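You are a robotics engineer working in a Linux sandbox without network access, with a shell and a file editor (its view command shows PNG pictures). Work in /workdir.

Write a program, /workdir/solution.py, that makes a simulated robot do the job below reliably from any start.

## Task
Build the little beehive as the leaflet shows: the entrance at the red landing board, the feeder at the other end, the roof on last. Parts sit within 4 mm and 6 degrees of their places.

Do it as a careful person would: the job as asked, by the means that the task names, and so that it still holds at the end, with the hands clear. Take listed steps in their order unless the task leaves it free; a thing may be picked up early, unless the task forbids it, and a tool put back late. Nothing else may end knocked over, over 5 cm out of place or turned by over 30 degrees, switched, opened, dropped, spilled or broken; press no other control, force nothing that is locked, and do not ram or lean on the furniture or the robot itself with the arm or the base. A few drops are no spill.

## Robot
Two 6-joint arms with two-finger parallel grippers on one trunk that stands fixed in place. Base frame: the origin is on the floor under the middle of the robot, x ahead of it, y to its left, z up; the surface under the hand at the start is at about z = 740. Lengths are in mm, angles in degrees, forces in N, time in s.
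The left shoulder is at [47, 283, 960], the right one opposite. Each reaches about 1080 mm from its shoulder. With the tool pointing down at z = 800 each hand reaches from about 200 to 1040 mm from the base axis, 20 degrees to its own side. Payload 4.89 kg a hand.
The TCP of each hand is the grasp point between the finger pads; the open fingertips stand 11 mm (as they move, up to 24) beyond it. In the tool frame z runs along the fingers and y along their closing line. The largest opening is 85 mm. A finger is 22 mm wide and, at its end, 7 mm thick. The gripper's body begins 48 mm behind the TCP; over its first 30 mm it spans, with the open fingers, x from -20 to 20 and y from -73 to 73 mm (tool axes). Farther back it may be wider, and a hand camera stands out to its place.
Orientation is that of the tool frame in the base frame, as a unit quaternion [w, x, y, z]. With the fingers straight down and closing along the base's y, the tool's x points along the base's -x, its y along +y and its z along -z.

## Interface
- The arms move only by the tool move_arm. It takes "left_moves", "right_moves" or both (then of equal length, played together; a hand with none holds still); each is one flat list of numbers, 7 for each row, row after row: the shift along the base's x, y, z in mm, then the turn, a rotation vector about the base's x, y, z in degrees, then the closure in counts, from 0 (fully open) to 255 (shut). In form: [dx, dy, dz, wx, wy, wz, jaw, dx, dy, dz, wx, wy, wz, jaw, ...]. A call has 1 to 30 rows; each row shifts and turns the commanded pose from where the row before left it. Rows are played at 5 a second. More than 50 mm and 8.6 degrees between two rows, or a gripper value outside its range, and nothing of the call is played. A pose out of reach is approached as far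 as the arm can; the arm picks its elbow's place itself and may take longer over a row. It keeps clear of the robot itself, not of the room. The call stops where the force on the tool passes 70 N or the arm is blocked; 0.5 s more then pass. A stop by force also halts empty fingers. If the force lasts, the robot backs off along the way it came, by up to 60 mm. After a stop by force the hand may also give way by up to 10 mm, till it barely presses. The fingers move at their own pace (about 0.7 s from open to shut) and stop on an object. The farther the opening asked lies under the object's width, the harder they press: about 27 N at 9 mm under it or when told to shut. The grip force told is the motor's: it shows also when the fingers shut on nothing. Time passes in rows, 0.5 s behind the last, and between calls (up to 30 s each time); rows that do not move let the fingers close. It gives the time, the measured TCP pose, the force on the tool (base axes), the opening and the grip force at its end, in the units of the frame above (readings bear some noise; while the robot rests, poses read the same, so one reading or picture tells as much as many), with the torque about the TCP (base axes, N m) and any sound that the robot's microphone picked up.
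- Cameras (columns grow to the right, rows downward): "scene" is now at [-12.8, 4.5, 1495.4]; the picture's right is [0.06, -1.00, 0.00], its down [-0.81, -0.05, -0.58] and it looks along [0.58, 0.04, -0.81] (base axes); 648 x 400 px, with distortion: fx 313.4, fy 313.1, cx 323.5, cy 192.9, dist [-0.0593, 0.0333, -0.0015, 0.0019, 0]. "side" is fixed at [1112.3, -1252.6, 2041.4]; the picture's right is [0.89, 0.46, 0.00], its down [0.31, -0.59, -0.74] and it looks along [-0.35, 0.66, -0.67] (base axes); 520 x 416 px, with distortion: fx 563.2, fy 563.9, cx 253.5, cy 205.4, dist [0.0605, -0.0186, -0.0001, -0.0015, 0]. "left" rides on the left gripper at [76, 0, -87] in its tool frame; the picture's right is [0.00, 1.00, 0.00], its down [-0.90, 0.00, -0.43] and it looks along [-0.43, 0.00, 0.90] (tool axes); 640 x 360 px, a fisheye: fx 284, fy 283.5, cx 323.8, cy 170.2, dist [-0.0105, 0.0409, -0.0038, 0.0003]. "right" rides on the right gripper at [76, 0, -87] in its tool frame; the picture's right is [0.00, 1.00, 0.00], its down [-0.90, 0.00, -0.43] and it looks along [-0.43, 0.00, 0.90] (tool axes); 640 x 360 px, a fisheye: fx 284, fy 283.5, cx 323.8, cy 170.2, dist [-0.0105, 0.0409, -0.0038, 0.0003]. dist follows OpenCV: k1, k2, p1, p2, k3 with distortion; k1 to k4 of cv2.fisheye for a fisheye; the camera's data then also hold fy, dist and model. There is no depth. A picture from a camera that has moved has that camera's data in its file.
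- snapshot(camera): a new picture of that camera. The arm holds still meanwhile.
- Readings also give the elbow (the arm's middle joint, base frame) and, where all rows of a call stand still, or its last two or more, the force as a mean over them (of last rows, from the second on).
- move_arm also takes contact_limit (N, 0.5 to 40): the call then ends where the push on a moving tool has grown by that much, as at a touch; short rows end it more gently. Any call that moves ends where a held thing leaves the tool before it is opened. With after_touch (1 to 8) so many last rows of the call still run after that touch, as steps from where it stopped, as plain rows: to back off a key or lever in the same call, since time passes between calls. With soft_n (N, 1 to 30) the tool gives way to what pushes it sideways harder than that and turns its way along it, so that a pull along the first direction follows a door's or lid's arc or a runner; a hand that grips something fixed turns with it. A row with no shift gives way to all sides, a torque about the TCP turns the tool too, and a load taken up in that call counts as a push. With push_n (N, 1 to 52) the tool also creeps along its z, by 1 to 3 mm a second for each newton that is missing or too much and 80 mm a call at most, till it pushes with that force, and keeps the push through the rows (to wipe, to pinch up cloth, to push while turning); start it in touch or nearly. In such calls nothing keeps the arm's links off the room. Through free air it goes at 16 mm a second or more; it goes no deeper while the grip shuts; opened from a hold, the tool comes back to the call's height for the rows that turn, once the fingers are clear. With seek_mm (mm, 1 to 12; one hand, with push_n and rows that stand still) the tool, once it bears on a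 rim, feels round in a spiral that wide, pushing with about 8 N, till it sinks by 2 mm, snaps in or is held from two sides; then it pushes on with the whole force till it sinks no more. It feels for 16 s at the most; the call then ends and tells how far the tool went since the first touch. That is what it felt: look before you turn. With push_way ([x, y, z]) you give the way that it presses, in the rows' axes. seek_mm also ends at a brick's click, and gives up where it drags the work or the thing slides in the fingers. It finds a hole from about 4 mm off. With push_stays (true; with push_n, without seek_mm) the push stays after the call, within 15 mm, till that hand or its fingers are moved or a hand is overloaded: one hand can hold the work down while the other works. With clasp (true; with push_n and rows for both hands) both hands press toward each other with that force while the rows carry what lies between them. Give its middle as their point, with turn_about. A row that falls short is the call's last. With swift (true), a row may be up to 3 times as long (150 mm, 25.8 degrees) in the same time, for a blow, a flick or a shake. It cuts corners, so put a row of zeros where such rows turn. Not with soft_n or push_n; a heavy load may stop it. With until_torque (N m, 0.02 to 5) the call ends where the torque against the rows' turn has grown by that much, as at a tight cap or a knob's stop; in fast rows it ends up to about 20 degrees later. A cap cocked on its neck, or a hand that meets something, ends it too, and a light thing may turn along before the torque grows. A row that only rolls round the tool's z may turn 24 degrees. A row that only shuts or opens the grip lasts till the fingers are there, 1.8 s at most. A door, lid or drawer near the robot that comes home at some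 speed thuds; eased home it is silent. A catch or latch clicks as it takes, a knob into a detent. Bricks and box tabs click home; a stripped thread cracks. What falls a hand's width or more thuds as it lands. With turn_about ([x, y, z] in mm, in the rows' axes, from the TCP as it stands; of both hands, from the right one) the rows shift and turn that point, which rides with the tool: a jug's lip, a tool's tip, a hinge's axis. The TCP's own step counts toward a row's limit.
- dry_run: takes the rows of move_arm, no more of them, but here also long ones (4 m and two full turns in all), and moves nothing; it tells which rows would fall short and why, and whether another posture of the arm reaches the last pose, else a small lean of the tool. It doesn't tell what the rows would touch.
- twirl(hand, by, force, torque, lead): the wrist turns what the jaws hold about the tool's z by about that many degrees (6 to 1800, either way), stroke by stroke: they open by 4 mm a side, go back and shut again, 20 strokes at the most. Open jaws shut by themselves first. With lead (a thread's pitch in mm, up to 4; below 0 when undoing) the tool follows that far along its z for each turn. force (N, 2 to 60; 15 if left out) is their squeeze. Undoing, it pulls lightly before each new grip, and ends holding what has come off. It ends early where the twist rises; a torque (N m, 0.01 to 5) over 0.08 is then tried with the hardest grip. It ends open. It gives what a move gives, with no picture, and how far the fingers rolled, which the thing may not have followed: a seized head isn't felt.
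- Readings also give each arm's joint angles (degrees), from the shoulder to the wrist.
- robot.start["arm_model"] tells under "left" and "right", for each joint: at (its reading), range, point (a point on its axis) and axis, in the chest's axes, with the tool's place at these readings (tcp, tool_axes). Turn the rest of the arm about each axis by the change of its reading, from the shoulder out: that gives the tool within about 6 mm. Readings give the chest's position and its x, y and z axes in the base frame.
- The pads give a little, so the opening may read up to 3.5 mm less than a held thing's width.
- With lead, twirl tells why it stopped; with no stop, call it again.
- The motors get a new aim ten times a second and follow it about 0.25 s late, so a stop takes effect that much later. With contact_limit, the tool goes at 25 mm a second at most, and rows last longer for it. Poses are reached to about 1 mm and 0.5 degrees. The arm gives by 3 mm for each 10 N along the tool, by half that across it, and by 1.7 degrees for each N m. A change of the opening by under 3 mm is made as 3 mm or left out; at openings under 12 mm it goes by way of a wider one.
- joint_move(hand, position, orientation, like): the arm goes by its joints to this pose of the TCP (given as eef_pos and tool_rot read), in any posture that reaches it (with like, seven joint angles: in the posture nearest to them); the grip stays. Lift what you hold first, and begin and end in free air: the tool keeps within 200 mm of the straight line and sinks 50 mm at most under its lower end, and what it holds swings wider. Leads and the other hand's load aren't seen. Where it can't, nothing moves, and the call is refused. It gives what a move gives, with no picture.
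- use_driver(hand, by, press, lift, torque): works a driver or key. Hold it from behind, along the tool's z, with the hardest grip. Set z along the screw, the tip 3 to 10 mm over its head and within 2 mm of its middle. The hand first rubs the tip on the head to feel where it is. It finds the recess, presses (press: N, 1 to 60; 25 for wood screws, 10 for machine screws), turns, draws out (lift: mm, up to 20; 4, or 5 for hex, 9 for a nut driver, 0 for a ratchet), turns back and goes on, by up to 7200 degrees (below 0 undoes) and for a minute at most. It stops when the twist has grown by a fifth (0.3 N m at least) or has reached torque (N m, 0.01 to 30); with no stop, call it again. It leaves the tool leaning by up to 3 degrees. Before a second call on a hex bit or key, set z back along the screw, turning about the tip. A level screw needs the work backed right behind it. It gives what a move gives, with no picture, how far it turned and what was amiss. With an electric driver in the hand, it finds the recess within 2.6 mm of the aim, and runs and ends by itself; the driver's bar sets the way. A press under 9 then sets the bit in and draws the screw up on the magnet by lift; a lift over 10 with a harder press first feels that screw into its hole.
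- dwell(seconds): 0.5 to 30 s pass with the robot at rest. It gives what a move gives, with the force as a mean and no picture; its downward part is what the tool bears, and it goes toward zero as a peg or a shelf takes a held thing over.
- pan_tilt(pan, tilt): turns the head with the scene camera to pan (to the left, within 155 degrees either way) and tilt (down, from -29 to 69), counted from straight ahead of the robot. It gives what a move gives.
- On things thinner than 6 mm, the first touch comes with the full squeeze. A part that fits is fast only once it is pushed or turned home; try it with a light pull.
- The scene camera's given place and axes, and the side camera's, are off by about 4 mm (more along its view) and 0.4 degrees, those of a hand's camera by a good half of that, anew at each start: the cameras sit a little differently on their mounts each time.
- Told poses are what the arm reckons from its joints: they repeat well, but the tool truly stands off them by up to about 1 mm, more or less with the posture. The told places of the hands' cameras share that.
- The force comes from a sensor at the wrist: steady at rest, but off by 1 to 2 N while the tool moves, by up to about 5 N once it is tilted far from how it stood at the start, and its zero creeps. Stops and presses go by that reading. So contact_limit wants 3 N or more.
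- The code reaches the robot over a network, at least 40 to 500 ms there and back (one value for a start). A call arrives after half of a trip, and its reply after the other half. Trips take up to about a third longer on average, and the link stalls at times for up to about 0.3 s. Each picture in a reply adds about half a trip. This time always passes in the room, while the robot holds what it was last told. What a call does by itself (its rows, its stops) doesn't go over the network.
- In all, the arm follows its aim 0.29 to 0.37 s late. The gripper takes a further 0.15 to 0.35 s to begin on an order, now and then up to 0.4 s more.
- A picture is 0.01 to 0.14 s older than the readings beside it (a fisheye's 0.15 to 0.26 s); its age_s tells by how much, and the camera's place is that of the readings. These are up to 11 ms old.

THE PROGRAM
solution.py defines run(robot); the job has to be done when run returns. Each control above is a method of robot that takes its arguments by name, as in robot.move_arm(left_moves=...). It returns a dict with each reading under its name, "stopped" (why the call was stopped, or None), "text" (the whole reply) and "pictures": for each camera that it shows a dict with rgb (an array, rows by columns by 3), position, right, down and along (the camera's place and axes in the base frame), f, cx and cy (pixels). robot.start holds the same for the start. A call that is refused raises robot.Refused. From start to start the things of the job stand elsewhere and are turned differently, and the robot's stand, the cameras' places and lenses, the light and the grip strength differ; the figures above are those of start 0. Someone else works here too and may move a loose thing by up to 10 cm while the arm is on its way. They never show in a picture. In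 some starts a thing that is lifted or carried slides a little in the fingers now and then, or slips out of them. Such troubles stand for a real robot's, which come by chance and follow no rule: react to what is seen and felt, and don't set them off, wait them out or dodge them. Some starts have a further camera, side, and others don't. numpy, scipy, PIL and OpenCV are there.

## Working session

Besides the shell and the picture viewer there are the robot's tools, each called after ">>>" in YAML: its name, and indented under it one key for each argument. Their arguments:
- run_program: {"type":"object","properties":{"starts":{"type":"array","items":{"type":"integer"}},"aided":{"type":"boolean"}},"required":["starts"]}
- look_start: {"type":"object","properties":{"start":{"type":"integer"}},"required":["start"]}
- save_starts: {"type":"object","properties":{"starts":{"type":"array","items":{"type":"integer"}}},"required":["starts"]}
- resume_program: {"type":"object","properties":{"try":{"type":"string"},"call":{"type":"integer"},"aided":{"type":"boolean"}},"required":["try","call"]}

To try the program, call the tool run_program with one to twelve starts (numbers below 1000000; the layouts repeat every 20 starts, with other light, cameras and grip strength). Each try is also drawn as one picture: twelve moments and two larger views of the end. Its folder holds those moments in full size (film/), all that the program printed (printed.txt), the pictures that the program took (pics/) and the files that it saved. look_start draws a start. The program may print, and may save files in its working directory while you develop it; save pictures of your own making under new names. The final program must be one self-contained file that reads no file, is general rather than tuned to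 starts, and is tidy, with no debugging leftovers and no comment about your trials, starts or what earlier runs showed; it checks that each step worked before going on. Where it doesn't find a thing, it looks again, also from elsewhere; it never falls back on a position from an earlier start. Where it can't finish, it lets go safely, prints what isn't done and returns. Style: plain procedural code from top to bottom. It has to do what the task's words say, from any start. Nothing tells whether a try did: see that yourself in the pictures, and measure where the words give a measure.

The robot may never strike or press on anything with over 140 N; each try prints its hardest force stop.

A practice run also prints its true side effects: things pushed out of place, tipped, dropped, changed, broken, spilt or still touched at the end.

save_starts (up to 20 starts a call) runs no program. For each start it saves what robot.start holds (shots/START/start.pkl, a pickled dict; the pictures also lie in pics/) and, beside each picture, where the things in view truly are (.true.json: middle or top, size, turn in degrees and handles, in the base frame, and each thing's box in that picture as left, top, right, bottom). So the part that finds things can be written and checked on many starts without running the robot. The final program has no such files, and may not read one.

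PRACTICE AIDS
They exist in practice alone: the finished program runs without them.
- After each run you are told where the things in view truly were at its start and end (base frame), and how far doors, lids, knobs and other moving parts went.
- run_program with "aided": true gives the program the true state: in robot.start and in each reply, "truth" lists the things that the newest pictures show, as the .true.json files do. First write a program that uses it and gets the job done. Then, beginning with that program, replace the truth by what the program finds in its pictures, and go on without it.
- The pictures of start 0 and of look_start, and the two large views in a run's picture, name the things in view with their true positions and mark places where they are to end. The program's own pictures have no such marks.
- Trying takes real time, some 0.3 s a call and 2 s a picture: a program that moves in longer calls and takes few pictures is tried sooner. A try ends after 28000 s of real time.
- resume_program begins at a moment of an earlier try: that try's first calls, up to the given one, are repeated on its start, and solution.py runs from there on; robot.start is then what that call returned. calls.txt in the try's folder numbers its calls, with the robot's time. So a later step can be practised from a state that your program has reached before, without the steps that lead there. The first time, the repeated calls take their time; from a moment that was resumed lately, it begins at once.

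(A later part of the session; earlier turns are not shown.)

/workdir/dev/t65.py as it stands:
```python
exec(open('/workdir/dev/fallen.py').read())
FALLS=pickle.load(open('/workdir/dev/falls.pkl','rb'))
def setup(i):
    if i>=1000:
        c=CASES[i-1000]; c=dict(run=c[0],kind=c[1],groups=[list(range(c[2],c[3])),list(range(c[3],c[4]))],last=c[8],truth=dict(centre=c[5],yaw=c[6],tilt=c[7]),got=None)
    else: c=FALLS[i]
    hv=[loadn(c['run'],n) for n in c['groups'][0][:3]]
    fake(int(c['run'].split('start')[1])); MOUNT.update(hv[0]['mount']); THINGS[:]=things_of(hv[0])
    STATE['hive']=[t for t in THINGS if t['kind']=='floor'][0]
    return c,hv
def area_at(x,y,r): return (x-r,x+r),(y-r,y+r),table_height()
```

```bash
cd /workdir && python3 - <<'E'
from PIL import Image
W=Image.new('RGB',(1280,720))
for i,n in enumerate((429,441,439,443)):
    W.paste(Image.open(f'runs/032_start249/pics/{n}_right.png').convert('RGB'),((i%2)*640,(i//2)*360))
W.save('dev/v.png')
E
cat dev/tail.py; cat dev/build.sh; sed -n 365,385p runs/032_start249/calls.txt
```

```text
# ---- development hooks
import pickle as _pk, time as _time, traceback as _tb
np.set_printoptions(suppress=True, precision=2, linewidth=170)
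def fmt(T): return np.round(np.r_[T[:3, 3], Rotation.from_matrix(T[:3, :3]).as_euler('xyz', degrees=True)], 1).tolist()
def _r(v, n=1): return np.round(np.array(v, float), n).tolist()
_LOG = open('log.txt', 'a'); _D = [0]; _N = [0]; _C = [0]; _T0 = _time.time()
def log(*a): print('%6.1f' % STATE.get('reading', {}).get('clock', 0), ' ' * _D[0], *a, file=_LOG, flush=True)
_look = look
_TR = [None]
def look(hand):
    r = STATE["robot"].snapshot(camera=hand); _TR[0] = r.get('truth')
    v = make_view(hand, r["pictures"][hand], STATE["reading"][hand + "_eef_pos"], grip_width(hand)); _C[0] += 1
    _N[0] += 1
    keep = {k: v[k] for k in ('camera', 'told', 'tool', 'opening', 'focal', 'centre', 'dist', 'fisheye')}
    _pk.dump(dict(view=keep, png=cv2.imencode('.png', v['raw'])[1], mount=dict(MOUNT), gains=dict(GAINS), things=[{k: t[k] for k in t if k != 'model' or t['model'] is not MODELS.get(t['kind'])} for t in THINGS], clock=STATE['reading'].get('clock'), truth=_TR[0]), open('view%03d.pkl' % _N[0], 'wb'))
    v['n'] = _N[0]
    p = held_by(hand); x = ''
    if p and _TR[0]:
        P = tool_pose(hand) @ p['pose']; c = apply(P, centre_of(p['model'])); t = min(_TR[0], key=lambda t: np.linalg.norm(c - t['centre']))
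        x = 'TRUE %s off %s yaw %s tilt %s' % (t['name'], _r(t['centre'] - c), _r(wrap(t['yaw'] - yaw_of(P))), t['tilt'])
    log('LOOK', _N[0], hand, x)
    return v
_make_view = make_view
def make_view(camera, picture, *a, **k):
    v = _make_view(camera, picture, *a, **k); v['raw'] = picture['rgb']; return v
_call = call; _A = [None]
def call(name, **a):
    for h in HANDS:
        if h + '_moves' in a:
            _A[0] = tool_pose(h)
            for r in np.reshape(a[h + '_moves'], (-1, 7)):
                p = _A[0][:3, 3] + r[:3]; _A[0] = turn(*r[3:6]) @ _A[0]; _A[0][:3, 3] = p
    st = _call(name, **a); _C[0] += 1
    for h in HANDS:
        if h + '_moves' in a:
            R = STATE['reading']; T = tool_pose(h); A = _A[0]
            log('.', _C[0], h[0], len(a[h + '_moves']) // 7, 'cl%s' % a['contact_limit'] if 'contact_limit' in a else '', _r(T[:3, 3]), 'err', _r(T[:3, 3] - A[:3, 3]), _r(step_of(T @ inv(A))[3:]), 'F', _r(felt(h)), _r(R[h + '_ft_torque'], 2), 'w', _r(grip_width(h)), _r(R[h + '_grip_force'], 0),
                ('STOP ' + str(st).replace('the force on the tool changed by as much as was asked; the commanded pose now lies on the', '').replace('stopped in ', '')[:(30 if 'as was asked' in str(st) else 300)]) if st else ('SHORT ' + R['text'][R['text'].find('out of reach'):][:200].replace('\n', ' ') if 'out of reach' in R['text'] else ''), *[l[:200] for l in R['text'].split('\n') if 'sound' in l.lower() or 'hear' in l.lower()])
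    return st
_fit = fit
def fit(thing, views, spread, others=(), pivot=np.eye(4), search=True):
    p = thing['pose']; s = _fit(thing, views, spread, others, pivot, search)
    if not _Q[0]: log('fit', thing['kind'], thing['hand'] or '', 'd', _r(step_of(inv(p @ pivot) @ thing['pose'] @ pivot), 2), 'sup %.2f n %d' % (s.mean(), len(s)), fmt(thing['pose']))
    return s
_Q = [0]
def _short(x):
    if isinstance(x, dict): return x.get('kind', 'view') + (str(fmt(x['pose'])) + ('m%.2f' % x['match'] if 'match' in x else '') if 'kind' in x else '') if 'width' not in x else 'grip' + str(fmt(x['pose']))
    if isinstance(x, np.ndarray): return str(fmt(x)) if x.shape == (4, 4) else str(_r(x)) if x.size < 8 else 'array'
    if isinstance(x, (list, tuple)): return '(' + ', '.join(_short(i) for i in x[:6]) + ')'
    if isinstance(x, float): return '%.2f' % x
    return str(x)
def _wrap(name, quiet=False, args=True):
    if name not in globals(): return
    f = globals()[name]
    def g(*a, **k):
        log('>', name, _short(a[:3]) if args else ''); _D[0] += 1; _Q[0] += quiet
        try: r = f(*a, **k)
        finally: _D[0] -= 1; _Q[0] -= quiet
        log('<', name, _short(r), *([_short(a[name != 'sits'] if name != 'confirmed' else THINGS[-1])] if name in ('sits', 'take', 'confirmed', 'grasp') else []))
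        return r
    globals()[name] = g
for _n in 'hand_over accept meeting_pose grasp fit_part take lower let_go sits park survey search_for lose put_back measure_hive deliver sight confirmed'.split(): _wrap(_n)
_bf = best_fit
def best_fit(thing, poses, views, spread, pivot=np.eye(4)):
    _Q[0] += 1
    try: r = _bf(thing, poses, views, spread, pivot)
    finally: _Q[0] -= 1
    log('best', thing['kind'], thing['hand'] or '', len(poses), 'd', _r(step_of(inv(thing['pose'] @ pivot) @ r[1] @ pivot), 1), 'sup %.2f' % r[0])
    return r
for _n in 'find find_leaflet find_floor find_post_rack'.split(): _wrap(_n, True, False)
_wrap('choose', args=False)
_wic = way_is_clear
def way_is_clear(*a):
    r = _wic(*a); _C[0] += 1
    if not r: log('DRY-F', a[0], fmt(a[1]), fmt(a[2]))
    return r
_ho = off_seat
def off_seat(*a):
    r = _ho(*a); log('height %.2f lean %.1f' % r); return r
_run = run
def run(robot):
    try: _run(robot)
    except Exception: log(_tb.format_exc()); raise
    finally: log('END real %.0f cpu %.0f' % (_time.time() - _T0, _time.process_time()))
def felt(hand): return vec(*STATE["reading"][hand + "_wrist_force"])
#!/bin/bash
# usage: build.sh [extra files...]; with none, the final program
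cd /workdir; cat src/*.py "$@" > solution.py; python -m py_compile solution.py && wc -l solution.py
365 882.6 s move_arm
366 882.7 s snapshot
367 885.9 s move_arm
368 888.2 s move_arm
369 890.3 s move_arm
370 892.7 s move_arm
371 892.8 s snapshot
372 894.2 s dry_run
373 897.8 s move_arm
374 897.9 s snapshot
375 900.6 s move_arm
376 902.1 s move_arm
377 904.8 s move_arm
378 906.7 s move_arm
379 908.6 s move_arm
380 911.9 s move_arm
381 912.1 s snapshot
382 917.4 s move_arm
383 917.5 s snapshot
384 921.6 s move_arm
385 921.8 s snapshot
```

View /workdir/dev/v.png

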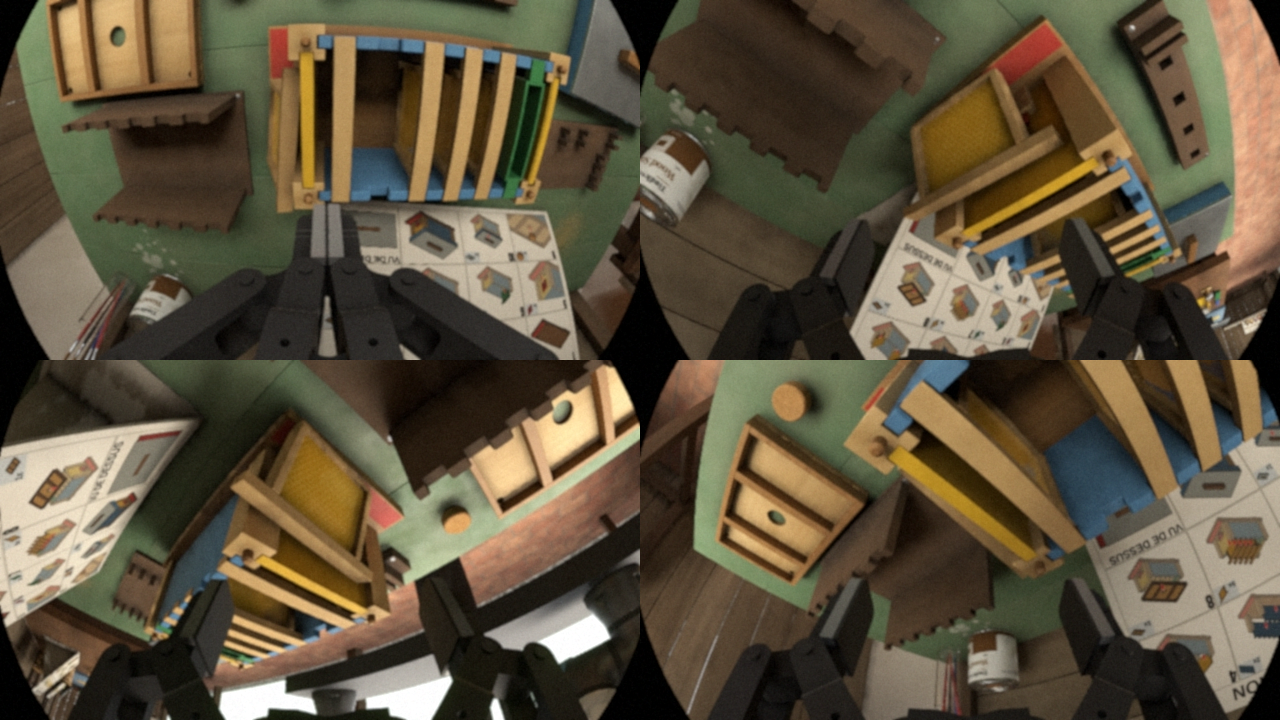

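```bash
cd /workdir && cat dev/lib.py dev/ed.py dev/x6.py dev/x6c.py; cat dev/t82.py; ls dev | tr '\n' ' '; grep -l resume dev/*.py; grep -n "choose\|confirmed\|fit_part" runs/031_start227/log.txt | tail -30 | cut -c1-220
```

```text
import glob, pickle, sys
for _f in sorted(glob.glob('/workdir/src/*.py')):
    exec(compile(open(_f).read(), _f, 'exec'))
def qpose(st, h):
    q = st[h+'_tool_rot']; T = shift(*st[h+'_eef_pos']); T[:3, :3] = Rotation.from_quat([q[1], q[2], q[3], q[0]]).as_matrix(); return T
def loadv(f, h=None):
    d = pickle.load(open(f, 'rb')); st = d['state']
    if h is None: h = min(('left', 'right'), key=lambda h: np.linalg.norm(np.array(st[h+'_eef_pos'])-d['pic']['position']))
    v = make_view(h, d['pic'], st[h+'_eef_pos'], st[h+'_grip_width']); v['raw'] = d['pic']['rgb']; v['name'] = f.split('/')[-1][:-4]; v['state'] = st
    return v
def draw(view, things, others=(), sc=3, crop=True, gamma=0.8):
    raw = view.get('raw', (view['rgb']*255).astype(np.uint8))
    im = cv2.resize((255*(raw[:, :, ::-1]/255.)**gamma).astype(np.uint8), None, fx=sc, fy=sc, interpolation=cv2.INTER_CUBIC)
    allp = []
    for t in things:
        for s in gather([view], t, list(things)+list(others), 4):
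            miss, trust = pull(s, np.zeros(len(s['local'])), 0.8)
            for p, tr in zip(s['pixels'], trust):
                q = (p+.5)*sc-.5; allp.append(q)
                cv2.circle(im, (int(q[0]*16), int(q[1]*16)), 16, (255, 255, 0) if tr > .25 else (255, 0, 255), -1, cv2.LINE_AA, 4)
    if crop and allp:
        a = np.maximum(np.min(allp, 0)-25, 0).astype(int); b = (np.max(allp, 0)+25).astype(int)
        im = im[a[1]:b[1], a[0]:b[0]]
    im = im[::-1, ::-1].copy() if view['fisheye'] else im.copy()
    cv2.putText(im, view.get('name', ''), (3, 14), 0, .5, (0, 255, 255), 1)
    return im
def pack(ims, W=1900):
    rows = [[]]
    for i in ims:
        if i.shape[1] > W: i = i[:, :W-2]
        if sum(k.shape[1]+2 for k in rows[-1])+i.shape[1]+2 > W: rows.append([])
        rows[-1].append(i)
    out = []
    for l in rows:
        if not l: continue
        H = max(i.shape[0] for i in l); r = np.hstack([cv2.copyMakeBorder(i, 0, H-i.shape[0]+2, 0, 2, 0) for i in l]); out.append(r)
    W = max(r.shape[1] for r in out)
    return np.vstack([cv2.copyMakeBorder(r, 0, 0, 0, W-r.shape[1], 0) for r in out])
def ortho(view, pose, ra, rb, sc=4, grid=10, gamma=.7):
    s = np.arange(ra[0], ra[1], 1/sc); t = np.arange(rb[1], rb[0], -1/sc)
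    P = np.stack(np.broadcast_arrays(s[None, :], t[:, None], 0.), -1)
    uv = project(view, apply(pose, P)).astype(np.float32)
    raw = view.get('raw', (view['rgb']*255).astype(np.uint8))
    im = cv2.remap((255*(raw[:, :, ::-1]/255.)**gamma).astype(np.uint8), uv[..., 0], uv[..., 1], cv2.INTER_CUBIC)
    ov = im.copy()
    for v in np.arange(np.ceil(ra[0]/grid)*grid, ra[1], grid):
        x = int(round((v-ra[0])*sc)); cv2.line(ov, (x, 0), (x, im.shape[0]), (255, 255, 0), 1)
    for v in np.arange(np.ceil(rb[0]/grid)*grid, rb[1], grid):
        y = int(round((rb[1]-v)*sc)); cv2.line(ov, (0, y), (im.shape[1], y), (255, 255, 0), 1)
    im = cv2.addWeighted(im, .78, ov, .22, 0)
    lab = grid*max(1, int(np.ceil(36/(grid*sc))))
    for v in np.arange(np.ceil(ra[0]/lab)*lab, ra[1], lab): cv2.putText(im, '%d' % v, (int((v-ra[0])*sc)-8, 10), 0, .35, (0, 255, 255), 1)
    for v in np.arange(np.ceil(rb[0]/lab)*lab, rb[1], lab): cv2.putText(im, '%d' % v, (0, int((rb[1]-v)*sc)+4), 0, .35, (0, 255, 255), 1)
    return im
def fmt(T): return np.round(np.r_[T[:3, 3], Rotation.from_matrix(T[:3, :3]).as_euler('xyz', degrees=True)], 2).tolist()
np.set_printoptions(suppress=True, precision=2, linewidth=170)
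def dimfit(builder, dims, groups, free, its=4, others=()):
    """groups: (views, pose, hand, spread); builder(dims) -> model; fits the dims named in free"""
    things = [dict(kind='x', model=builder(dims), pose=g[1], hand=g[2]) for g in groups]
    for it in range(its):
        m0 = builder(dims); 
        for t in things: t['model'] = m0
        dE = []
        for k in free:
            d = dict(dims); d[k] += 1e-4; e = builder(d)['edges']
            if e.shape != m0['edges'].shape:
                d[k] -= 2e-4; e = builder(d)['edges']; dE.append(-(e[:, :3]-m0['edges'][:, :3])/1e-4)
            else: dE.append((e[:, :3]-m0['edges'][:, :3])/1e-4)
        terms = []; n = len(free)+6*len(things)
        for i, (t, g) in enumerate(zip(things, groups)):
            if it == 0: fit(t, g[0], g[3], list(things)+list(others))
            for s in gather(g[0], t, list(things)+list(others), 6):
                J = np.zeros((len(s['local']), n)); J[:, len(free)+6*i:len(free)+6*i+6] = offset_slopes(s, np.eye(4))
                for j, de in enumerate(dE):
                    s2 = dict(s); s2['local'] = s['local']+.05*de[np.linalg.norm(m0['edges'][None, :, :3]-s['local'][:, None], axis=2).argmin(1)]
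                    J[:, j] = edge_offsets(s2, pose_in(s['view'], t), eye_of(s['view']))/.05
                terms.append((s, J))
        sp = np.r_[np.full(len(free), 3.), np.ravel([np.maximum(g[3], 1e-3) for g in groups])]; x = np.zeros(n)
        for _ in range(8):
            A, b = np.diag(sp**-2), -x/sp**2
            for s, J in terms:
                miss, tr = pull(s, J@x, [2.5, 1.5, 1, 1, 1, 1, 1, 1][it]); A = A+(J.T*tr)@J; b = b+(J.T*tr)@miss
            x = x+np.linalg.solve(A, b)
        for j, k in enumerate(free): dims[k] += x[j]
        for i, t in enumerate(things): t['pose'] = t['pose']@nudge(x[len(free)+6*i:len(free)+6*i+6])
    sd = np.sqrt(np.diag(np.linalg.inv(A)))*.5
    print({k: '%.2f+-%.2f' % (dims[k], sd[j]) for j, k in enumerate(free)})
    m0 = builder(dims)
    for t in things: t['model'] = m0; print('  pose', fmt(t['pose']))
    return things
OFF={0:(0,0),5:(0,0),16:(0,0),19:(0,0),1:(0,-50),18:(0,-50),2:(-50,-100),7:(-50,-100),17:(-50,-100),3:(-100,0),8:(-100,0),12:(-100,0),4:(100,0),9:(100,0),10:(100,0),14:(100,0),15:(100,0),6:(-50,0),11:(-100,100),13:(-100,100)}
_GR=[None]
def set_gains(run):
    if _GR[0]==run: return
    _GR[0]=run; old=dict(MOUNT)
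    try:
        ref=loadn(run,19); MOUNT.update(ref['mount']); vs=[loadn(run,n) for n in range(1,19)]
        for h in HANDS: balance_colours([v for v in vs if v['camera']==h],things_of(ref)[0])
    except FileNotFoundError: pass
    MOUNT.update(old)
def loadn(run, n):
    d = pickle.load(open('/workdir/runs/%s/view%03d.pkl' % (run, n), 'rb')); v = dict(d['view'])
    set_gains(run)
    v['raw'] = cv2.imdecode(d['png'], 1); rgb = cv2.GaussianBlur(v['raw'].astype(np.float32) / 255, (0, 0), 0.7)
    v.update(rgb=rgb, lab=cv2.cvtColor(rgb, cv2.COLOR_RGB2Lab) * np.float32([1, 1.3, 1.3]), unclaimed=np.ones(rgb.shape[:2], np.float32), name='%s:%d' % (run, n), mount=d['mount'], things=d['things'], clock=d['clock'], truth=d.get('truth'))
    return v
def ray(v, px):
    px = vec(639-px[0], 359-px[1]); from scipy.optimize import least_squares
    r = least_squares(lambda a: to_pixels(v, vec(a[0], a[1], 1))-px, [0.01, 0.01]).x
    E = eye_of(v); return E[:3, 3], unit(E[:3, :3]@vec(*r, 1))
def onz(v, px, z=740):
    o, d = ray(v, px); return o+d*(z-o[2])/d[2]
def tri(*obs):
    A = np.zeros((3, 3)); b = np.zeros(3)
    for v, px in obs:
        o, d = ray(v, px); M = np.eye(3)-np.outer(d, d); A += M; b += M@o
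    return np.linalg.solve(A, b)
def things_of(v):
    return [dict(t, model=t.get('model', MODELS.get(t['kind']))) for t in v['things']]
class FakeRobot: pass
def fake(start):
    r = FakeRobot(); r.start = pickle.load(open('/workdir/shots/%d/start.pkl' % (start % 20), 'rb')); g = dict(GAINS); begin(r); GAINS.update(g); return r
def topmap(things, centre, half=220, sc=2, extra=()):
    im = np.full((int(2*half*sc),)*2+(3,), 255, np.uint8)
    def px(P): return np.c_[(half-(P[:, 1]-centre[1]))*sc, (half-(P[:, 0]-centre[0]))*sc].astype(np.int32)
    cols = {'slide': (0, 0, 255), 'feeder': (0, 160, 0), 'leaflet': (128, 128, 128), 'side wall': (255, 0, 0), 'floor': (0, 120, 200)}
    for pose, boxes, c in [(t['pose'], t['model']['boxes'], cols.get(t['kind'], (60, 80, 100))) for t in things if t['kind'] != 'table' and not t['hand']]+[(p, b, (255, 0, 255)) for p, b in extra]:
        for b in boxes: cv2.polylines(im, [cv2.convexHull(px(apply(pose, corners_of(b[None]))))], True, c, 1, cv2.LINE_AA)
    return im
def why(pose, opening, obstacles):
    b = hand_boxes(opening)
    return [(t['kind'], round(g, 1), round(g2, 1)) for t in obstacles for g, g2 in [(clearance(pose, b, [t], -45*pose[:3, 2]), clearance(pose, b, [t], (0, 0, 200)))] if min(g, g2) < 5]
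_things_of = things_of
def things_of(v):
    th = _things_of(v); hive = [t for t in th if t['kind'] == 'floor']
    for t in th:
        if t['kind'] == 'rack' and 'holds' not in t:
            n = np.ptp(t['model']['boxes'][0, 0]); y = t['pose'][1, 3] - hive[0]['pose'][1, 3]
            t['holds'] = 'side wall' if n > 200 else 'frame' if n < 100 else 'plain wall' if y > 310 else 'entrance wall'
            t['model'] = shape([], plain=KINDS[t['holds']][3])
    return th
def sub(f, a, b):
    f='/workdir/src/'+f; s=open(f).read(); assert s.count(a)==1,(f,a,s.count(a)); open(f,'w').write(s.replace(a,b))
def func(f, name, new):
    """replace the def (up to the next top-level blank pair)"""
    f='/workdir/src/'+f; s=open(f).read(); i=s.index('def %s('%name); j=s.find('\n\n\n',i); j=len(s) if j<0 else j+3
    open(f,'w').write(s[:i]+(new.strip('\n')+'\n\n\n' if new else '')+s[j:])


# ---- forced drops on the way to the seat
_take = take; _TAKEN = {}; _ARMED = [None]
def take(hand, part, grip):
    ok = _take(hand, part, grip); kind = part["kind"]
    if ok and not part.get("strayed"):
        _TAKEN[kind] = _TAKEN.get(kind, 0) + 1
        if _TAKEN[kind] in _DROPS.get(kind, ()): _ARMED[0] = part
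    return ok
_play = play
def play(hand, poses, opening=None, **options):
    part = _ARMED[0]
    if not part or part["hand"] != hand: return _play(hand, poses, opening, **options)
    _ARMED[0] = None
    rng = np.random.default_rng(int(abs(part["home"][0, 3]) * 1000)); n = int(rng.integers(*_ROWS(min(len(poses) - 3, 27)))); w = part["grip"]["width"]
    rows = np.reshape(rows_through(hand, poses[:n + 3])[hand + "_moves"], (-1, 7)); rows[n:, 6] = round(255 * (1 - (w + 2) / WIDEST))
    log("DROP", part["kind"], n, len(poses)); call("move_arm", **{hand + "_moves": rows.ravel().tolist()}); set_jaws(hand, w + 3); set_jaws(hand, 0)
    return "left the tool"
_fp = fit_part
def fit_part(kind, seat):
    ok = _fp(kind, seat)
    if not ok: print("FAILED", kind)
    return True
_ROWS = lambda n: (0, n)
_ROWS = lambda n: (0, n)
_DROPS = {"frame": (1, 3)}
exec(open('/workdir/dev/t65.py').read())
# the match of parts that were found again and fitted, without and with claimed edges: far views, close views
def one(i):
    c,hv=setup(i); kind=c['kind']; g=c['got']; T=shift(*g[:3]); T[:3,:3]=Rotation.from_euler('xyz',g[3:],degrees=True).as_matrix()
    close=[loadn(c['run'],n) for n in c['groups'][-1][-4:]]; r=[]
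    for vs in (hv,close):
        r.append(identify(kind,T,vs,THINGS,True)['match']); vs=[claim_edges(v,THINGS) for v in vs]; r.append(identify(kind,T,vs,THINGS,True)['match'])
    return i,kind,round(lean_of(T)),round(T[2,3]),np.round(r,2)
if __name__=='__main__':
    from multiprocessing import Pool
    ids=[i for i,c in enumerate(FALLS) if c['got'] and c['ok'] and c['run']>='021' and len(c['groups'])>1 and len(c['groups'][0])>=3]
    with Pool(2) as P: R=P.map(one,ids,1)
    for k in KINDS:
        a=np.array([r[4] for r in R if r[1]==k])
        if len(a): print(k,len(a),'median',np.median(a,0),'min',a.min(0))
    for r in R:
        if (r[4][1]<.3 and r[4][0]>r[4][1]+.02) or r[4][3]<.38: print(r,FALLS[r[0]]['run'])
alt_end.py base0.py build.sh cal.pkl cam0.py cases cm.py colours.pkl colours2.pkl dv.py dv2.py ed.py end032_a.png end032_b.png ev.py fallen.py falls.pkl falls_old.pkl floorcol.pkl hv.py lib.py mont.py mount16.pkl mv.py s242.png s249.png s258.png sheet.py sl.py solution_016.py solution_029.py solution_032.py src_016 src_020 src_022 src_024 src_024b src_025 src_027 src_029 src_031 src_031a src_032 st.py sum.py survey0.py t1.py t10.py t11.py t12.py t13.py t14.py t15.py t16.py t17.py t18.py t19.py t2.py t20.py t21.py t22.py t23.py t24.py t25.py t26.py t27.py t28.py t29.py t3.py t30.py t31.py t32.py t33.py t34.py t35.py t36.py t4.py t40.py t41.py t42.py t43.py t44.py t45.py t46.py t47.py t48.py t49.py t5.py t50.py t51.py t52.py t53.py t54.py t55.py t56.py t57.py t58.py t59.py t6.py t60.py t61.py t62.py t63.py t64.py t65.py t66.py t67.py t68.py t69.py t7.py t70.py t71.py t72.py t73.py t74.py t75.py t76.py t77.py t78.py t79.py t8.py t80.py t81.py t82.py t9.py tail.py tail_dry.py things.pkl tr.py v.png x1.py x2.py x3.py x4.py x4a.py x4b.py x4c.py x5.py x5a.py x6.py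 x6a.py x6b.py x6c.py x7.py dev/x5.py
1490:1830.5   < choose None
1491:1830.5   > choose 
1492:1830.5   < choose None
1493:1830.5   > choose 
1494:1830.5   < choose None
1506:1877.8     > confirmed (frame, frame[499.8, -367.7, 771.2, 13.4, 3.0, -90.0]m0.32, (view, view, view))
1520:1931.1     < confirmed False post rack[319.8, -177.0, 756.7, 0.0, -0.0, -90.1]m0.48
1530:1978.4     > confirmed (frame, frame[482.0, -271.6, 774.0, 27.4, 0.3, -179.9]m0.42, (view, view, view))
1545:2031.6     < confirmed True frame[482.6, -240.3, 763.8, 6.1, 0.1, 179.8]m0.43
1548:2031.6  < fit_part False
1549:2031.6  > fit_part (crown board, [0.0, 0.0, 110.0, 0.0, 0.0, 0.0])
1550:2031.6   > choose 
1551:2031.6   < choose (right, crown board[346.6, -426.7, 738.5, -0.0, -0.1, 93.5]m0.62, grip[52.0, 0.0, 34.4, 180.0, 0.0, 90.0], [0.0, 0.0, 110.0, 0.0, 0.0, 180.0])
1621:2119.3  < fit_part True
1622:2119.3  > fit_part (cork, [0.0, 0.0, 109.5, 0.0, 0.0, 0.0])
1623:2119.3   > choose 
1624:2119.3   < choose (right, cork[344.1, -253.3, 738.5, -0.0, -0.1, 10.0]m0.59, grip[-0.0, -0.0, 34.4, -180.0, 0.0, -120.0], [0.0, 0.0, 109.5, 0.0, 0.0, 0.0])
1686:2161.8  < fit_part True
1687:2161.8  > fit_part (roof, [0.0, 0.0, 103.5, 0.0, 0.0, 0.0])
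1688:2161.8   > choose 
1692:2167.7   < choose (left, roof[370.9, 240.3, 738.9, -0.3, 0.1, 95.9]m0.57, grip[0.0, -0.0, 63.8, 180.0, 0.0, -0.0], [0.0, 0.0, 103.5, 0.0, 0.0, 180.0])
1720:2204.6      > confirmed (roof, roof[337.4, 307.1, 738.1, -0.9, 0.1, 96.0]m0.67, (view, view, view))
1735:2258.3      < confirmed True roof[336.8, 307.7, 739.3, -0.0, 0.0, 96.0]m0.47
1739:2258.3   > choose 
1740:2258.3   < choose (left, roof[336.8, 307.7, 739.3, -0.0, 0.0, 96.0]m0.47, grip[0.0, -0.0, 63.8, 180.0, 0.0, -0.0], [0.0, 0.0, 103.5, 0.0, 0.0, 0.0])
1773:2338.7      > confirmed (roof, roof[338.9, 307.2, 737.9, -0.8, 0.1, 96.2]m0.67, (view, view, view))
1788:2392.5      < confirmed True roof[338.2, 307.7, 739.2, -0.1, 0.0, 96.2]m0.46
1792:2392.5   > choose 
1793:2392.5   < choose (left, roof[338.2, 307.7, 739.2, -0.1, 0.0, 96.2]m0.46, grip[0.0, -0.0, 63.8, 180.0, 0.0, -0.0], [0.0, 0.0, 103.5, 0.0, 0.0, 0.0])
1865:2485.1  < fit_part True
```

```bash
cd /workdir && cat src/10_geometry.py src/55_identify.py
```

```text
# ---------------------------------------------------------------- geometry

def vec(*values):
    return np.array(values, float)


def unit(v):
    return v / np.linalg.norm(v)


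def shift(x=0.0, y=0.0, z=0.0):
    pose = np.eye(4)
    pose[:3, 3] = x, y, z
    return pose


def turn(x=0.0, y=0.0, z=0.0):
    """The pose that turns by this rotation vector, in degrees."""
    pose = np.eye(4)
    pose[:3, :3] = cv2.Rodrigues(np.radians(vec(x, y, z)))[0]
    return pose


def inv(pose):
    return np.linalg.inv(pose)


def apply(pose, points):
    return np.asarray(points, float) @ pose[:3, :3].T + pose[:3, 3]


def nudge(step):
    """The pose of a small step: three shifts in mm, three turns in degrees."""
    return shift(*step[:3]) @ turn(*step[3:])


def step_of(pose):
    return np.r_[pose[:3, 3], Rotation.from_matrix(pose[:3, :3]).as_rotvec(degrees=True)]


def distance(pose, other):
    return np.linalg.norm(pose[:3, 3] - other[:3, 3])


def yaw_of(pose):
    return np.degrees(np.arctan2(pose[1, 0], pose[0, 0]))


def lean_of(pose):
    return np.degrees(np.arccos(np.clip(pose[2, 2], -1, 1)))


def upright(pose):
    return shift(*pose[:3, 3]) @ turn(z=yaw_of(pose))


def wrap(angle):
    return (angle + 180) % 360 - 180


def box(x0, x1, y0, y1, z0, z1):
    return [sorted((x0, x1)), sorted((y0, y1)), sorted((z0, z1))]


def slab(width, depth, z0, z1, x=0.0, y=0.0):
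    return box(x - width / 2, x + width / 2, y - depth / 2, y + depth / 2, z0, z1)


def depth_outside(boxes, points):
    """How far each point lies from the nearest box; below 0 inside one."""
    gap = np.maximum(boxes[:, :, 0] - points[:, None], points[:, None] - boxes[:, :, 1])
    return (np.linalg.norm(np.maximum(gap, 0), axis=2) + np.minimum(gap.max(2), 0)).min(1)


def first_hit(boxes, starts, rays):
    """How far each ray goes until it enters a box; infinite if it meets none."""
    rays = np.where(np.abs(rays) < 1e-9, 1e-9, rays)[..., None, :]
    near = (boxes[:, :, 0] + 0.1 - starts[..., None, :]) / rays
    far = (boxes[:, :, 1] - 0.1 - starts[..., None, :]) / rays
    enter = np.maximum(np.minimum(near, far).max(-1), 0)
    return np.where(enter < np.maximum(near, far).min(-1), enter, np.inf).min(-1)


def separation(pose, boxes, other_pose, other_boxes, sweep):
    """The least gap between two sets of boxes while the first moves by the sweep; below 0 if they overlap."""
    own, other = pose[:3, :3].T, other_pose[:3, :3].T
    axes = np.vstack([own, other, np.cross(np.vstack([own, sweep])[:, None], np.vstack([own, other])).reshape(-1, 3)])
    length = np.linalg.norm(axes, axis=1)
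    axes = (axes[length > 0.02] / length[length > 0.02, None]).T
    middles = (apply(pose, boxes.mean(2)) + sweep / 2) @ axes
    radii = np.ptp(boxes, axis=2) @ np.abs(own @ axes) / 2 + np.abs(sweep @ axes) / 2
    other_middles = apply(other_pose, other_boxes.mean(2)) @ axes
    other_radii = np.ptp(other_boxes, axis=2) @ np.abs(other @ axes) / 2
    return (np.abs(middles[:, None] - other_middles) - radii[:, None] - other_radii).max(2).min()


def line(a, b, spacing=2.5):
    """Rows of point and direction along a straight edge."""
    a, b = vec(*a), vec(*b)
    length = np.linalg.norm(b - a)
    count = int(np.clip(round(length / spacing), 1, 8 + length / 8))
    along = (np.arange(count) + 0.5) / count
    if length > 6:
        along = (1 + along * (length - 2)) / length
    return np.c_[a + along[:, None] * (b - a), np.tile((b - a) / length, (count, 1))]


def outline(width, depth, z, x=0.0, y=0.0, spacing=2.5):
    corners = [(x + i * width / 2, y + j * depth / 2, z) for i, j in ((1, 1), (-1, 1), (-1, -1), (1, -1))]
    return np.vstack([line(corners[i - 1], corners[i], spacing) for i in range(4)])


def circle(radius, z, x=0.0, y=0.0):
    a = np.linspace(0, 2 * np.pi, int(8 + 2 * radius), endpoint=False)
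    return np.c_[x + radius * np.cos(a), y + radius * np.sin(a), z + 0 * a, -np.sin(a), np.cos(a), 0 * a]


def box_edges(boxes):
    """Samples of the convex edges of a union of boxes."""
    found = []
    for limits in boxes:
        for axis in range(3):
            a, b = (axis + 1) % 3, (axis + 2) % 3
            for i, j in ((0, 0), (0, 1), (1, 0), (1, 1)):
                ends = limits.T.copy()
                ends[:, a], ends[:, b] = limits[a, i], limits[b, j]
                edge = line(*ends)
                filled = 0
                for da, db in ((1, 1), (1, -1), (-1, 1), (-1, -1)):
                    probe = edge[:, :3].copy()
                    probe[:, a] += 0.2 * da
                    probe[:, b] += 0.2 * db
                    filled = filled + (depth_outside(boxes, probe) <= 0)
                found.append(edge[filled == 1])
    return np.vstack(found)


def disc(radius, z0, z1):
    """Boxes that together come close to an upright cylinder."""
    return [slab(2 * radius * a, 2 * radius * b, z0, z1) for a, b in ((0.97, 0.45), (0.77, 0.77), (0.45, 0.97))]


def shape(boxes, marks=(), plain=()):
    """A model: boxes with their edges, further edges (marks), and boxes without edges (plain)."""
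    edges = box_edges(np.array(boxes, float)) if len(boxes) else np.zeros((0, 6))
    return {"boxes": np.array([*boxes, *plain], float), "edges": np.vstack([edges, *marks])}


# ---------------------------------------------------------------- telling the parts apart

def centre_of(model):
    return (model["boxes"][:, :, 0].min(0) + model["boxes"][:, :, 1].max(0)) / 2


def middle_of(thing):
    return apply(thing["pose"], centre_of(thing["model"]))


def corners_of(boxes):
    return np.vstack([boxes[:, (0, 1, 2), (i, j, k)] for i in (0, 1) for j in (0, 1) for k in (0, 1)])


def lying(kind, attitude):
    """The pose in which a part with this attitude just touches the table, its middle over the origin."""
    corners = apply(attitude, corners_of(MODELS[kind]["boxes"]))
    x, y, _ = apply(attitude, centre_of(MODELS[kind]))
    return shift(-x, -y, -corners[:, 2].min()) @ attitude


def colour_share(thing, colour, views, others):
    """How much of what the views show of the thing's faces has its colour."""
    boxes, rng = thing["model"]["boxes"], np.random.default_rng(1)
    if thing["kind"] == "frame":  # only its top bar is sure to show no comb
        boxes = boxes[:1]
    chosen = rng.choice(boxes, 150, p=np.ptp(boxes, axis=2).prod(1) / np.ptp(boxes, axis=2).prod(1).sum())
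    inside = rng.uniform(chosen[:, :, 0], chosen[:, :, 1])
    total, count = 0.0, 5.0
    for view in views:
        points = apply(pose_in(view, thing), inside)
        pixels = project(view, points)[None]
        shown = sample(clear_mask(view), pixels)[0] > 0.9
        shown[shown] = ~hidden(view, points[shown], [t for t in others if t is not thing and t["kind"] != "table"])
        total, count = total + sample(colour_mask(view, colour), pixels)[0, shown].sum(), count + shown.sum()
    return total / count


def measure(thing, views, spread, others):
    """Fits a thing that stands still; the spread is in its place, height, lean and yaw. Gives its support."""
    place, height, lean, yaw = spread
    if thing["kind"] == "cork" and abs(thing["pose"][2, 2]) > 0.9:
        yaw = 0.01
    pivot = inv(thing["pose"]) @ shift(*middle_of(thing)) @ turn(z=yaw_of(thing["pose"]))
    support = fit(thing, views, (place, place, height, lean, lean, yaw), others, pivot)
    share = colour_share(thing, KINDS[thing["kind"]][1], views, others)
    thing.update(match=support.mean() * min(1.0, share / 0.6) * min(1.0, len(support) / 20), samples=len(support))
    return support


def nearest_views(views, point, count):
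    """The views that show this point from closest by."""
    def remoteness(view):
        shown = sample(clear_mask(view), project(view, point)[None, None])[0, 0]
        return np.linalg.norm(eye_of(view)[:3, 3] - point) + 500 * (1 - shown)
    return sorted(views, key=remoteness)[:count]


def evidence_for(detail, pose, views, others):
    """How much more edge the views show of this detail of a part than chance would give."""
    return (fit(make_thing(detail, pose), views, (0.5, 0.5, 0.5, 0, 0, 0), others, search=False) - CHANCE).sum()


def support_by_axis(thing, views, others):
    """The support of the thing's edges along each of its three axes."""
    totals, counts = np.zeros(3), np.full(3, 3.0)
    for seen in gather(views, thing, others, 4):
        totals += np.bincount(seen["axis"], pull(seen, np.zeros(len(seen["axis"])), 0.8)[1], 3)
        counts += np.bincount(seen["axis"], minlength=3)
    return totals / counts


def about_middle(rotation):
    """The pose that turns a post or a wall about its middle."""
    return shift(z=WALL_HEIGHT / 2) @ rotation @ shift(z=-WALL_HEIGHT / 2)


def end_wall_at(pose, views, others, fallen):
    """The end wall at this pose, told by the entrance's rails and notch, which also show its way round. The plain
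    wall looks the same upside down; if it has toppled, its foot is taken to be the rim that is nearer to its rack."""
    flips = (0, 180) if fallen else (0,)
    poses = [pose @ about_middle(turn(y=flip)) @ turn(z=yaw) for flip in flips for yaw in (0, 180)]
    rails = [evidence_for("rails", pose, views, others) for pose in poses]
    notch = [evidence_for("notch", pose, views, others) if 45 < lean_of(pose) < 135 else 0 for pose in poses]
    if max(rails) > 25 or max(notch) > 0:
        return make_thing("entrance wall", poses[np.argmax(np.add(rails, notch))])
    racks = [other["pose"] @ shift(z=-20) for other in others if other.get("holds") == "plain wall"]
    return make_thing("plain wall", min(poses, key=lambda pose: sum(distance(pose, rack) for rack in racks) + pose[2, 3]))


def identify(kind, pose, views, others, fallen=False):
    """The part at about this pose, turned as the views show it: a post by its grooves and its ends, a wall by
    its rims and sides. A part that has fallen may lean any way."""
    spread = (2, 3, 5, 4) if fallen or kind == "slide" else (2, 1.5, 0.3, 3)
    kind, turns = "plain wall" if kind == "entrance wall" else kind, [turn()]
    if kind == "post":
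        turns = [turn(z=yaw) for yaw in (0, 90, 180, 270)]
    if "wall" in kind and fallen:
        turns = [turn(), about_middle(turn(y=90 if kind == "plain wall" else 180))]
    variants = [make_thing(kind, pose @ rotation) for rotation in turns]
    thing = max(variants, key=lambda variant: (measure(variant, views, spread, others) - CHANCE).sum())
    if kind == "frame" and fallen:  # a wooden rim looks much like a top bar or a post, but its edges all run one way
        thing["match"] *= min(1.0, support_by_axis(thing, views, others)[1] / 0.22)
    if kind == "post" and fallen:
        thing["match"] *= min(1.0, support_by_axis(thing, views, others).min() / 0.15)
        thing["match"] *= min(1.0, colour_share(thing, "wood", views, others) / 0.85)
    if kind == "post" and lean_of(thing["pose"]) > 45:
        thing["pose"] = max(thing["pose"], thing["pose"] @ about_middle(turn(*(180 * unit(vec(1, 1, 0))))),
                            key=lambda pose: evidence_for("post's ends", pose, views, others))
    if kind == "plain wall":
        thing.update(end_wall_at(thing["pose"], views, others, fallen))
    return thing


def is_plausible(thing, others, fallen):
    """False if the thing would lie deep in another, or hang in the air. One that has fallen may have pushed loose
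    things aside, but must not be mistaken for one of its own colour."""
    def tolerance(kind):
        is_pushed = fallen and kind in KINDS and KINDS[kind][1] != KINDS[thing["kind"]][1]
        return np.inf if "rack" in kind else 12 if kind in ("leaflet", "table") else 9 if is_pushed else 4

    pose, boxes = thing["pose"], thing["model"]["boxes"]
    return (all(clearance(pose, boxes, [other]) > -tolerance(other["kind"]) for other in others)
            and clearance(pose, boxes, others) < 20)


def rests_of(kind, fallen):
    """The poses in which a part may stand or lie. After a fall it may lean any way, and lie on something."""
    rests = [shift(z=height) for height in KINDS[kind][2]]
    if kind == "slide":
        rests += [lying(kind, turn(x=tilt)) for tilt in (56.6, 38, 20)]
    if fallen:
        for along in (0,) if kind in ("post", "cork") else range(-90, 91, 15):
            for across in np.linspace(0, 180, 1 + round(12 * np.cos(np.radians(along)))):
                rest = lying(kind, turn(y=along) @ turn(x=across))
                top = 170 if np.abs(rest[2, :3]).max() > 0.92 else 140
                rests += [shift(z=height) @ rest for height in range(0, top, 16)]
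    return rests


def guesses_at(kind, views, area, others, count, fallen):
    """The likeliest poses of a part of this kind, by colour and outline. A frame on its side also shows its comb."""
    rests, poses = rests_of(kind, fallen), []
    searches = [(model_of(kind, fallen), KINDS[kind][1], rests, 120)]
    if kind == "frame" and fallen:
        searches.append((MODELS["comb"], "comb", [rest for rest in rests if abs(rest[2, 1]) > 0.4], 20))
    for model, colour, rests, most in searches:
        guesses = []
        for best in proposals(views, model, colour, rests, area, count + 6, 300 if fallen else 30):
            guesses += [guess for guess in best if is_plausible(make_thing(kind, guess[1]), others, fallen)][:count + 1]
        poses += [pose for _, pose in sorted(guesses, key=lambda guess: -guess[0])[:most]]
    return poses


def find(kind, views, area, others, count=1, fallen=False):
    """Up to so many parts of a kind in the area that are none of the other things."""
    sought, found = "plain wall" if kind == "entrance wall" else kind, []
    candidates = [identify(sought, pose, nearest_views(views, apply(pose, centre_of(MODELS[kind])), 5), others, fallen)
                  for pose in guesses_at(sought, views, area, others, count, fallen)]
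    for thing in sorted(candidates, key=lambda thing: -thing["match"]):
        if (thing["kind"] == kind or fallen) and thing["match"] > 0.25 and is_plausible(thing, others + found, fallen):
            found.append(thing)
    return found[:count]


def find_leaflet(views, area, others):
    """The leaflet, which leans back from the robot, as a list of one or none."""
    found, feet = [], proposals(views, MODELS["leaflet's foot"], "white", [shift(z=3) @ turn(x=-30)], area, 5)[0]
    for (_, pose), aside in product(feet, (-44, -22, 0, 22, 44)):
        facing = upright(pose) @ turn(z=180 * (pose[:2, 1] @ pose[:2, 3] < 0))
        leaflet = make_thing("leaflet", facing @ shift(aside) @ turn(x=-30))
        support = fit(leaflet, views, (6, 3, 2, 1, 0.1, 1), others).mean()
        found.append(dict(leaflet, match=support * colour_share(leaflet, "white", views, others)))
    return [leaflet for leaflet in sorted(found, key=lambda leaflet: -leaflet["match"])[:1] if leaflet["match"] > 0.15]


def racks_of(parts, table):
    """The racks, as boxes around the parts that stand in them."""
    racks = []
    for part in parts:
        _, _, heights, boxes = KINDS[part["kind"]]
        if boxes and abs(part["pose"][2, 3] - table - heights[0]) < 4:
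            racks.append(dict(make_thing("rack", upright(part["pose"])), model=shape([], plain=boxes), holds=part["kind"]))
    return racks


def find_post_rack(posts, views, others):
    """The rack of the posts, with the slide's holder at one end, as a list of one or none."""
    racks = [make_thing("post rack", upright(post["pose"]) @ shift(-x)) for post in posts[:1] for x in POST_SLOTS]
    for rack in racks:
        rack["match"] = fit(rack, nearest_views(views, rack["pose"][:3, 3], 5), (1, 1, 0.5, 0.01, 0.01, 1), others).mean()
    return sorted(racks, key=lambda rack: -rack["match"])[:1]
```

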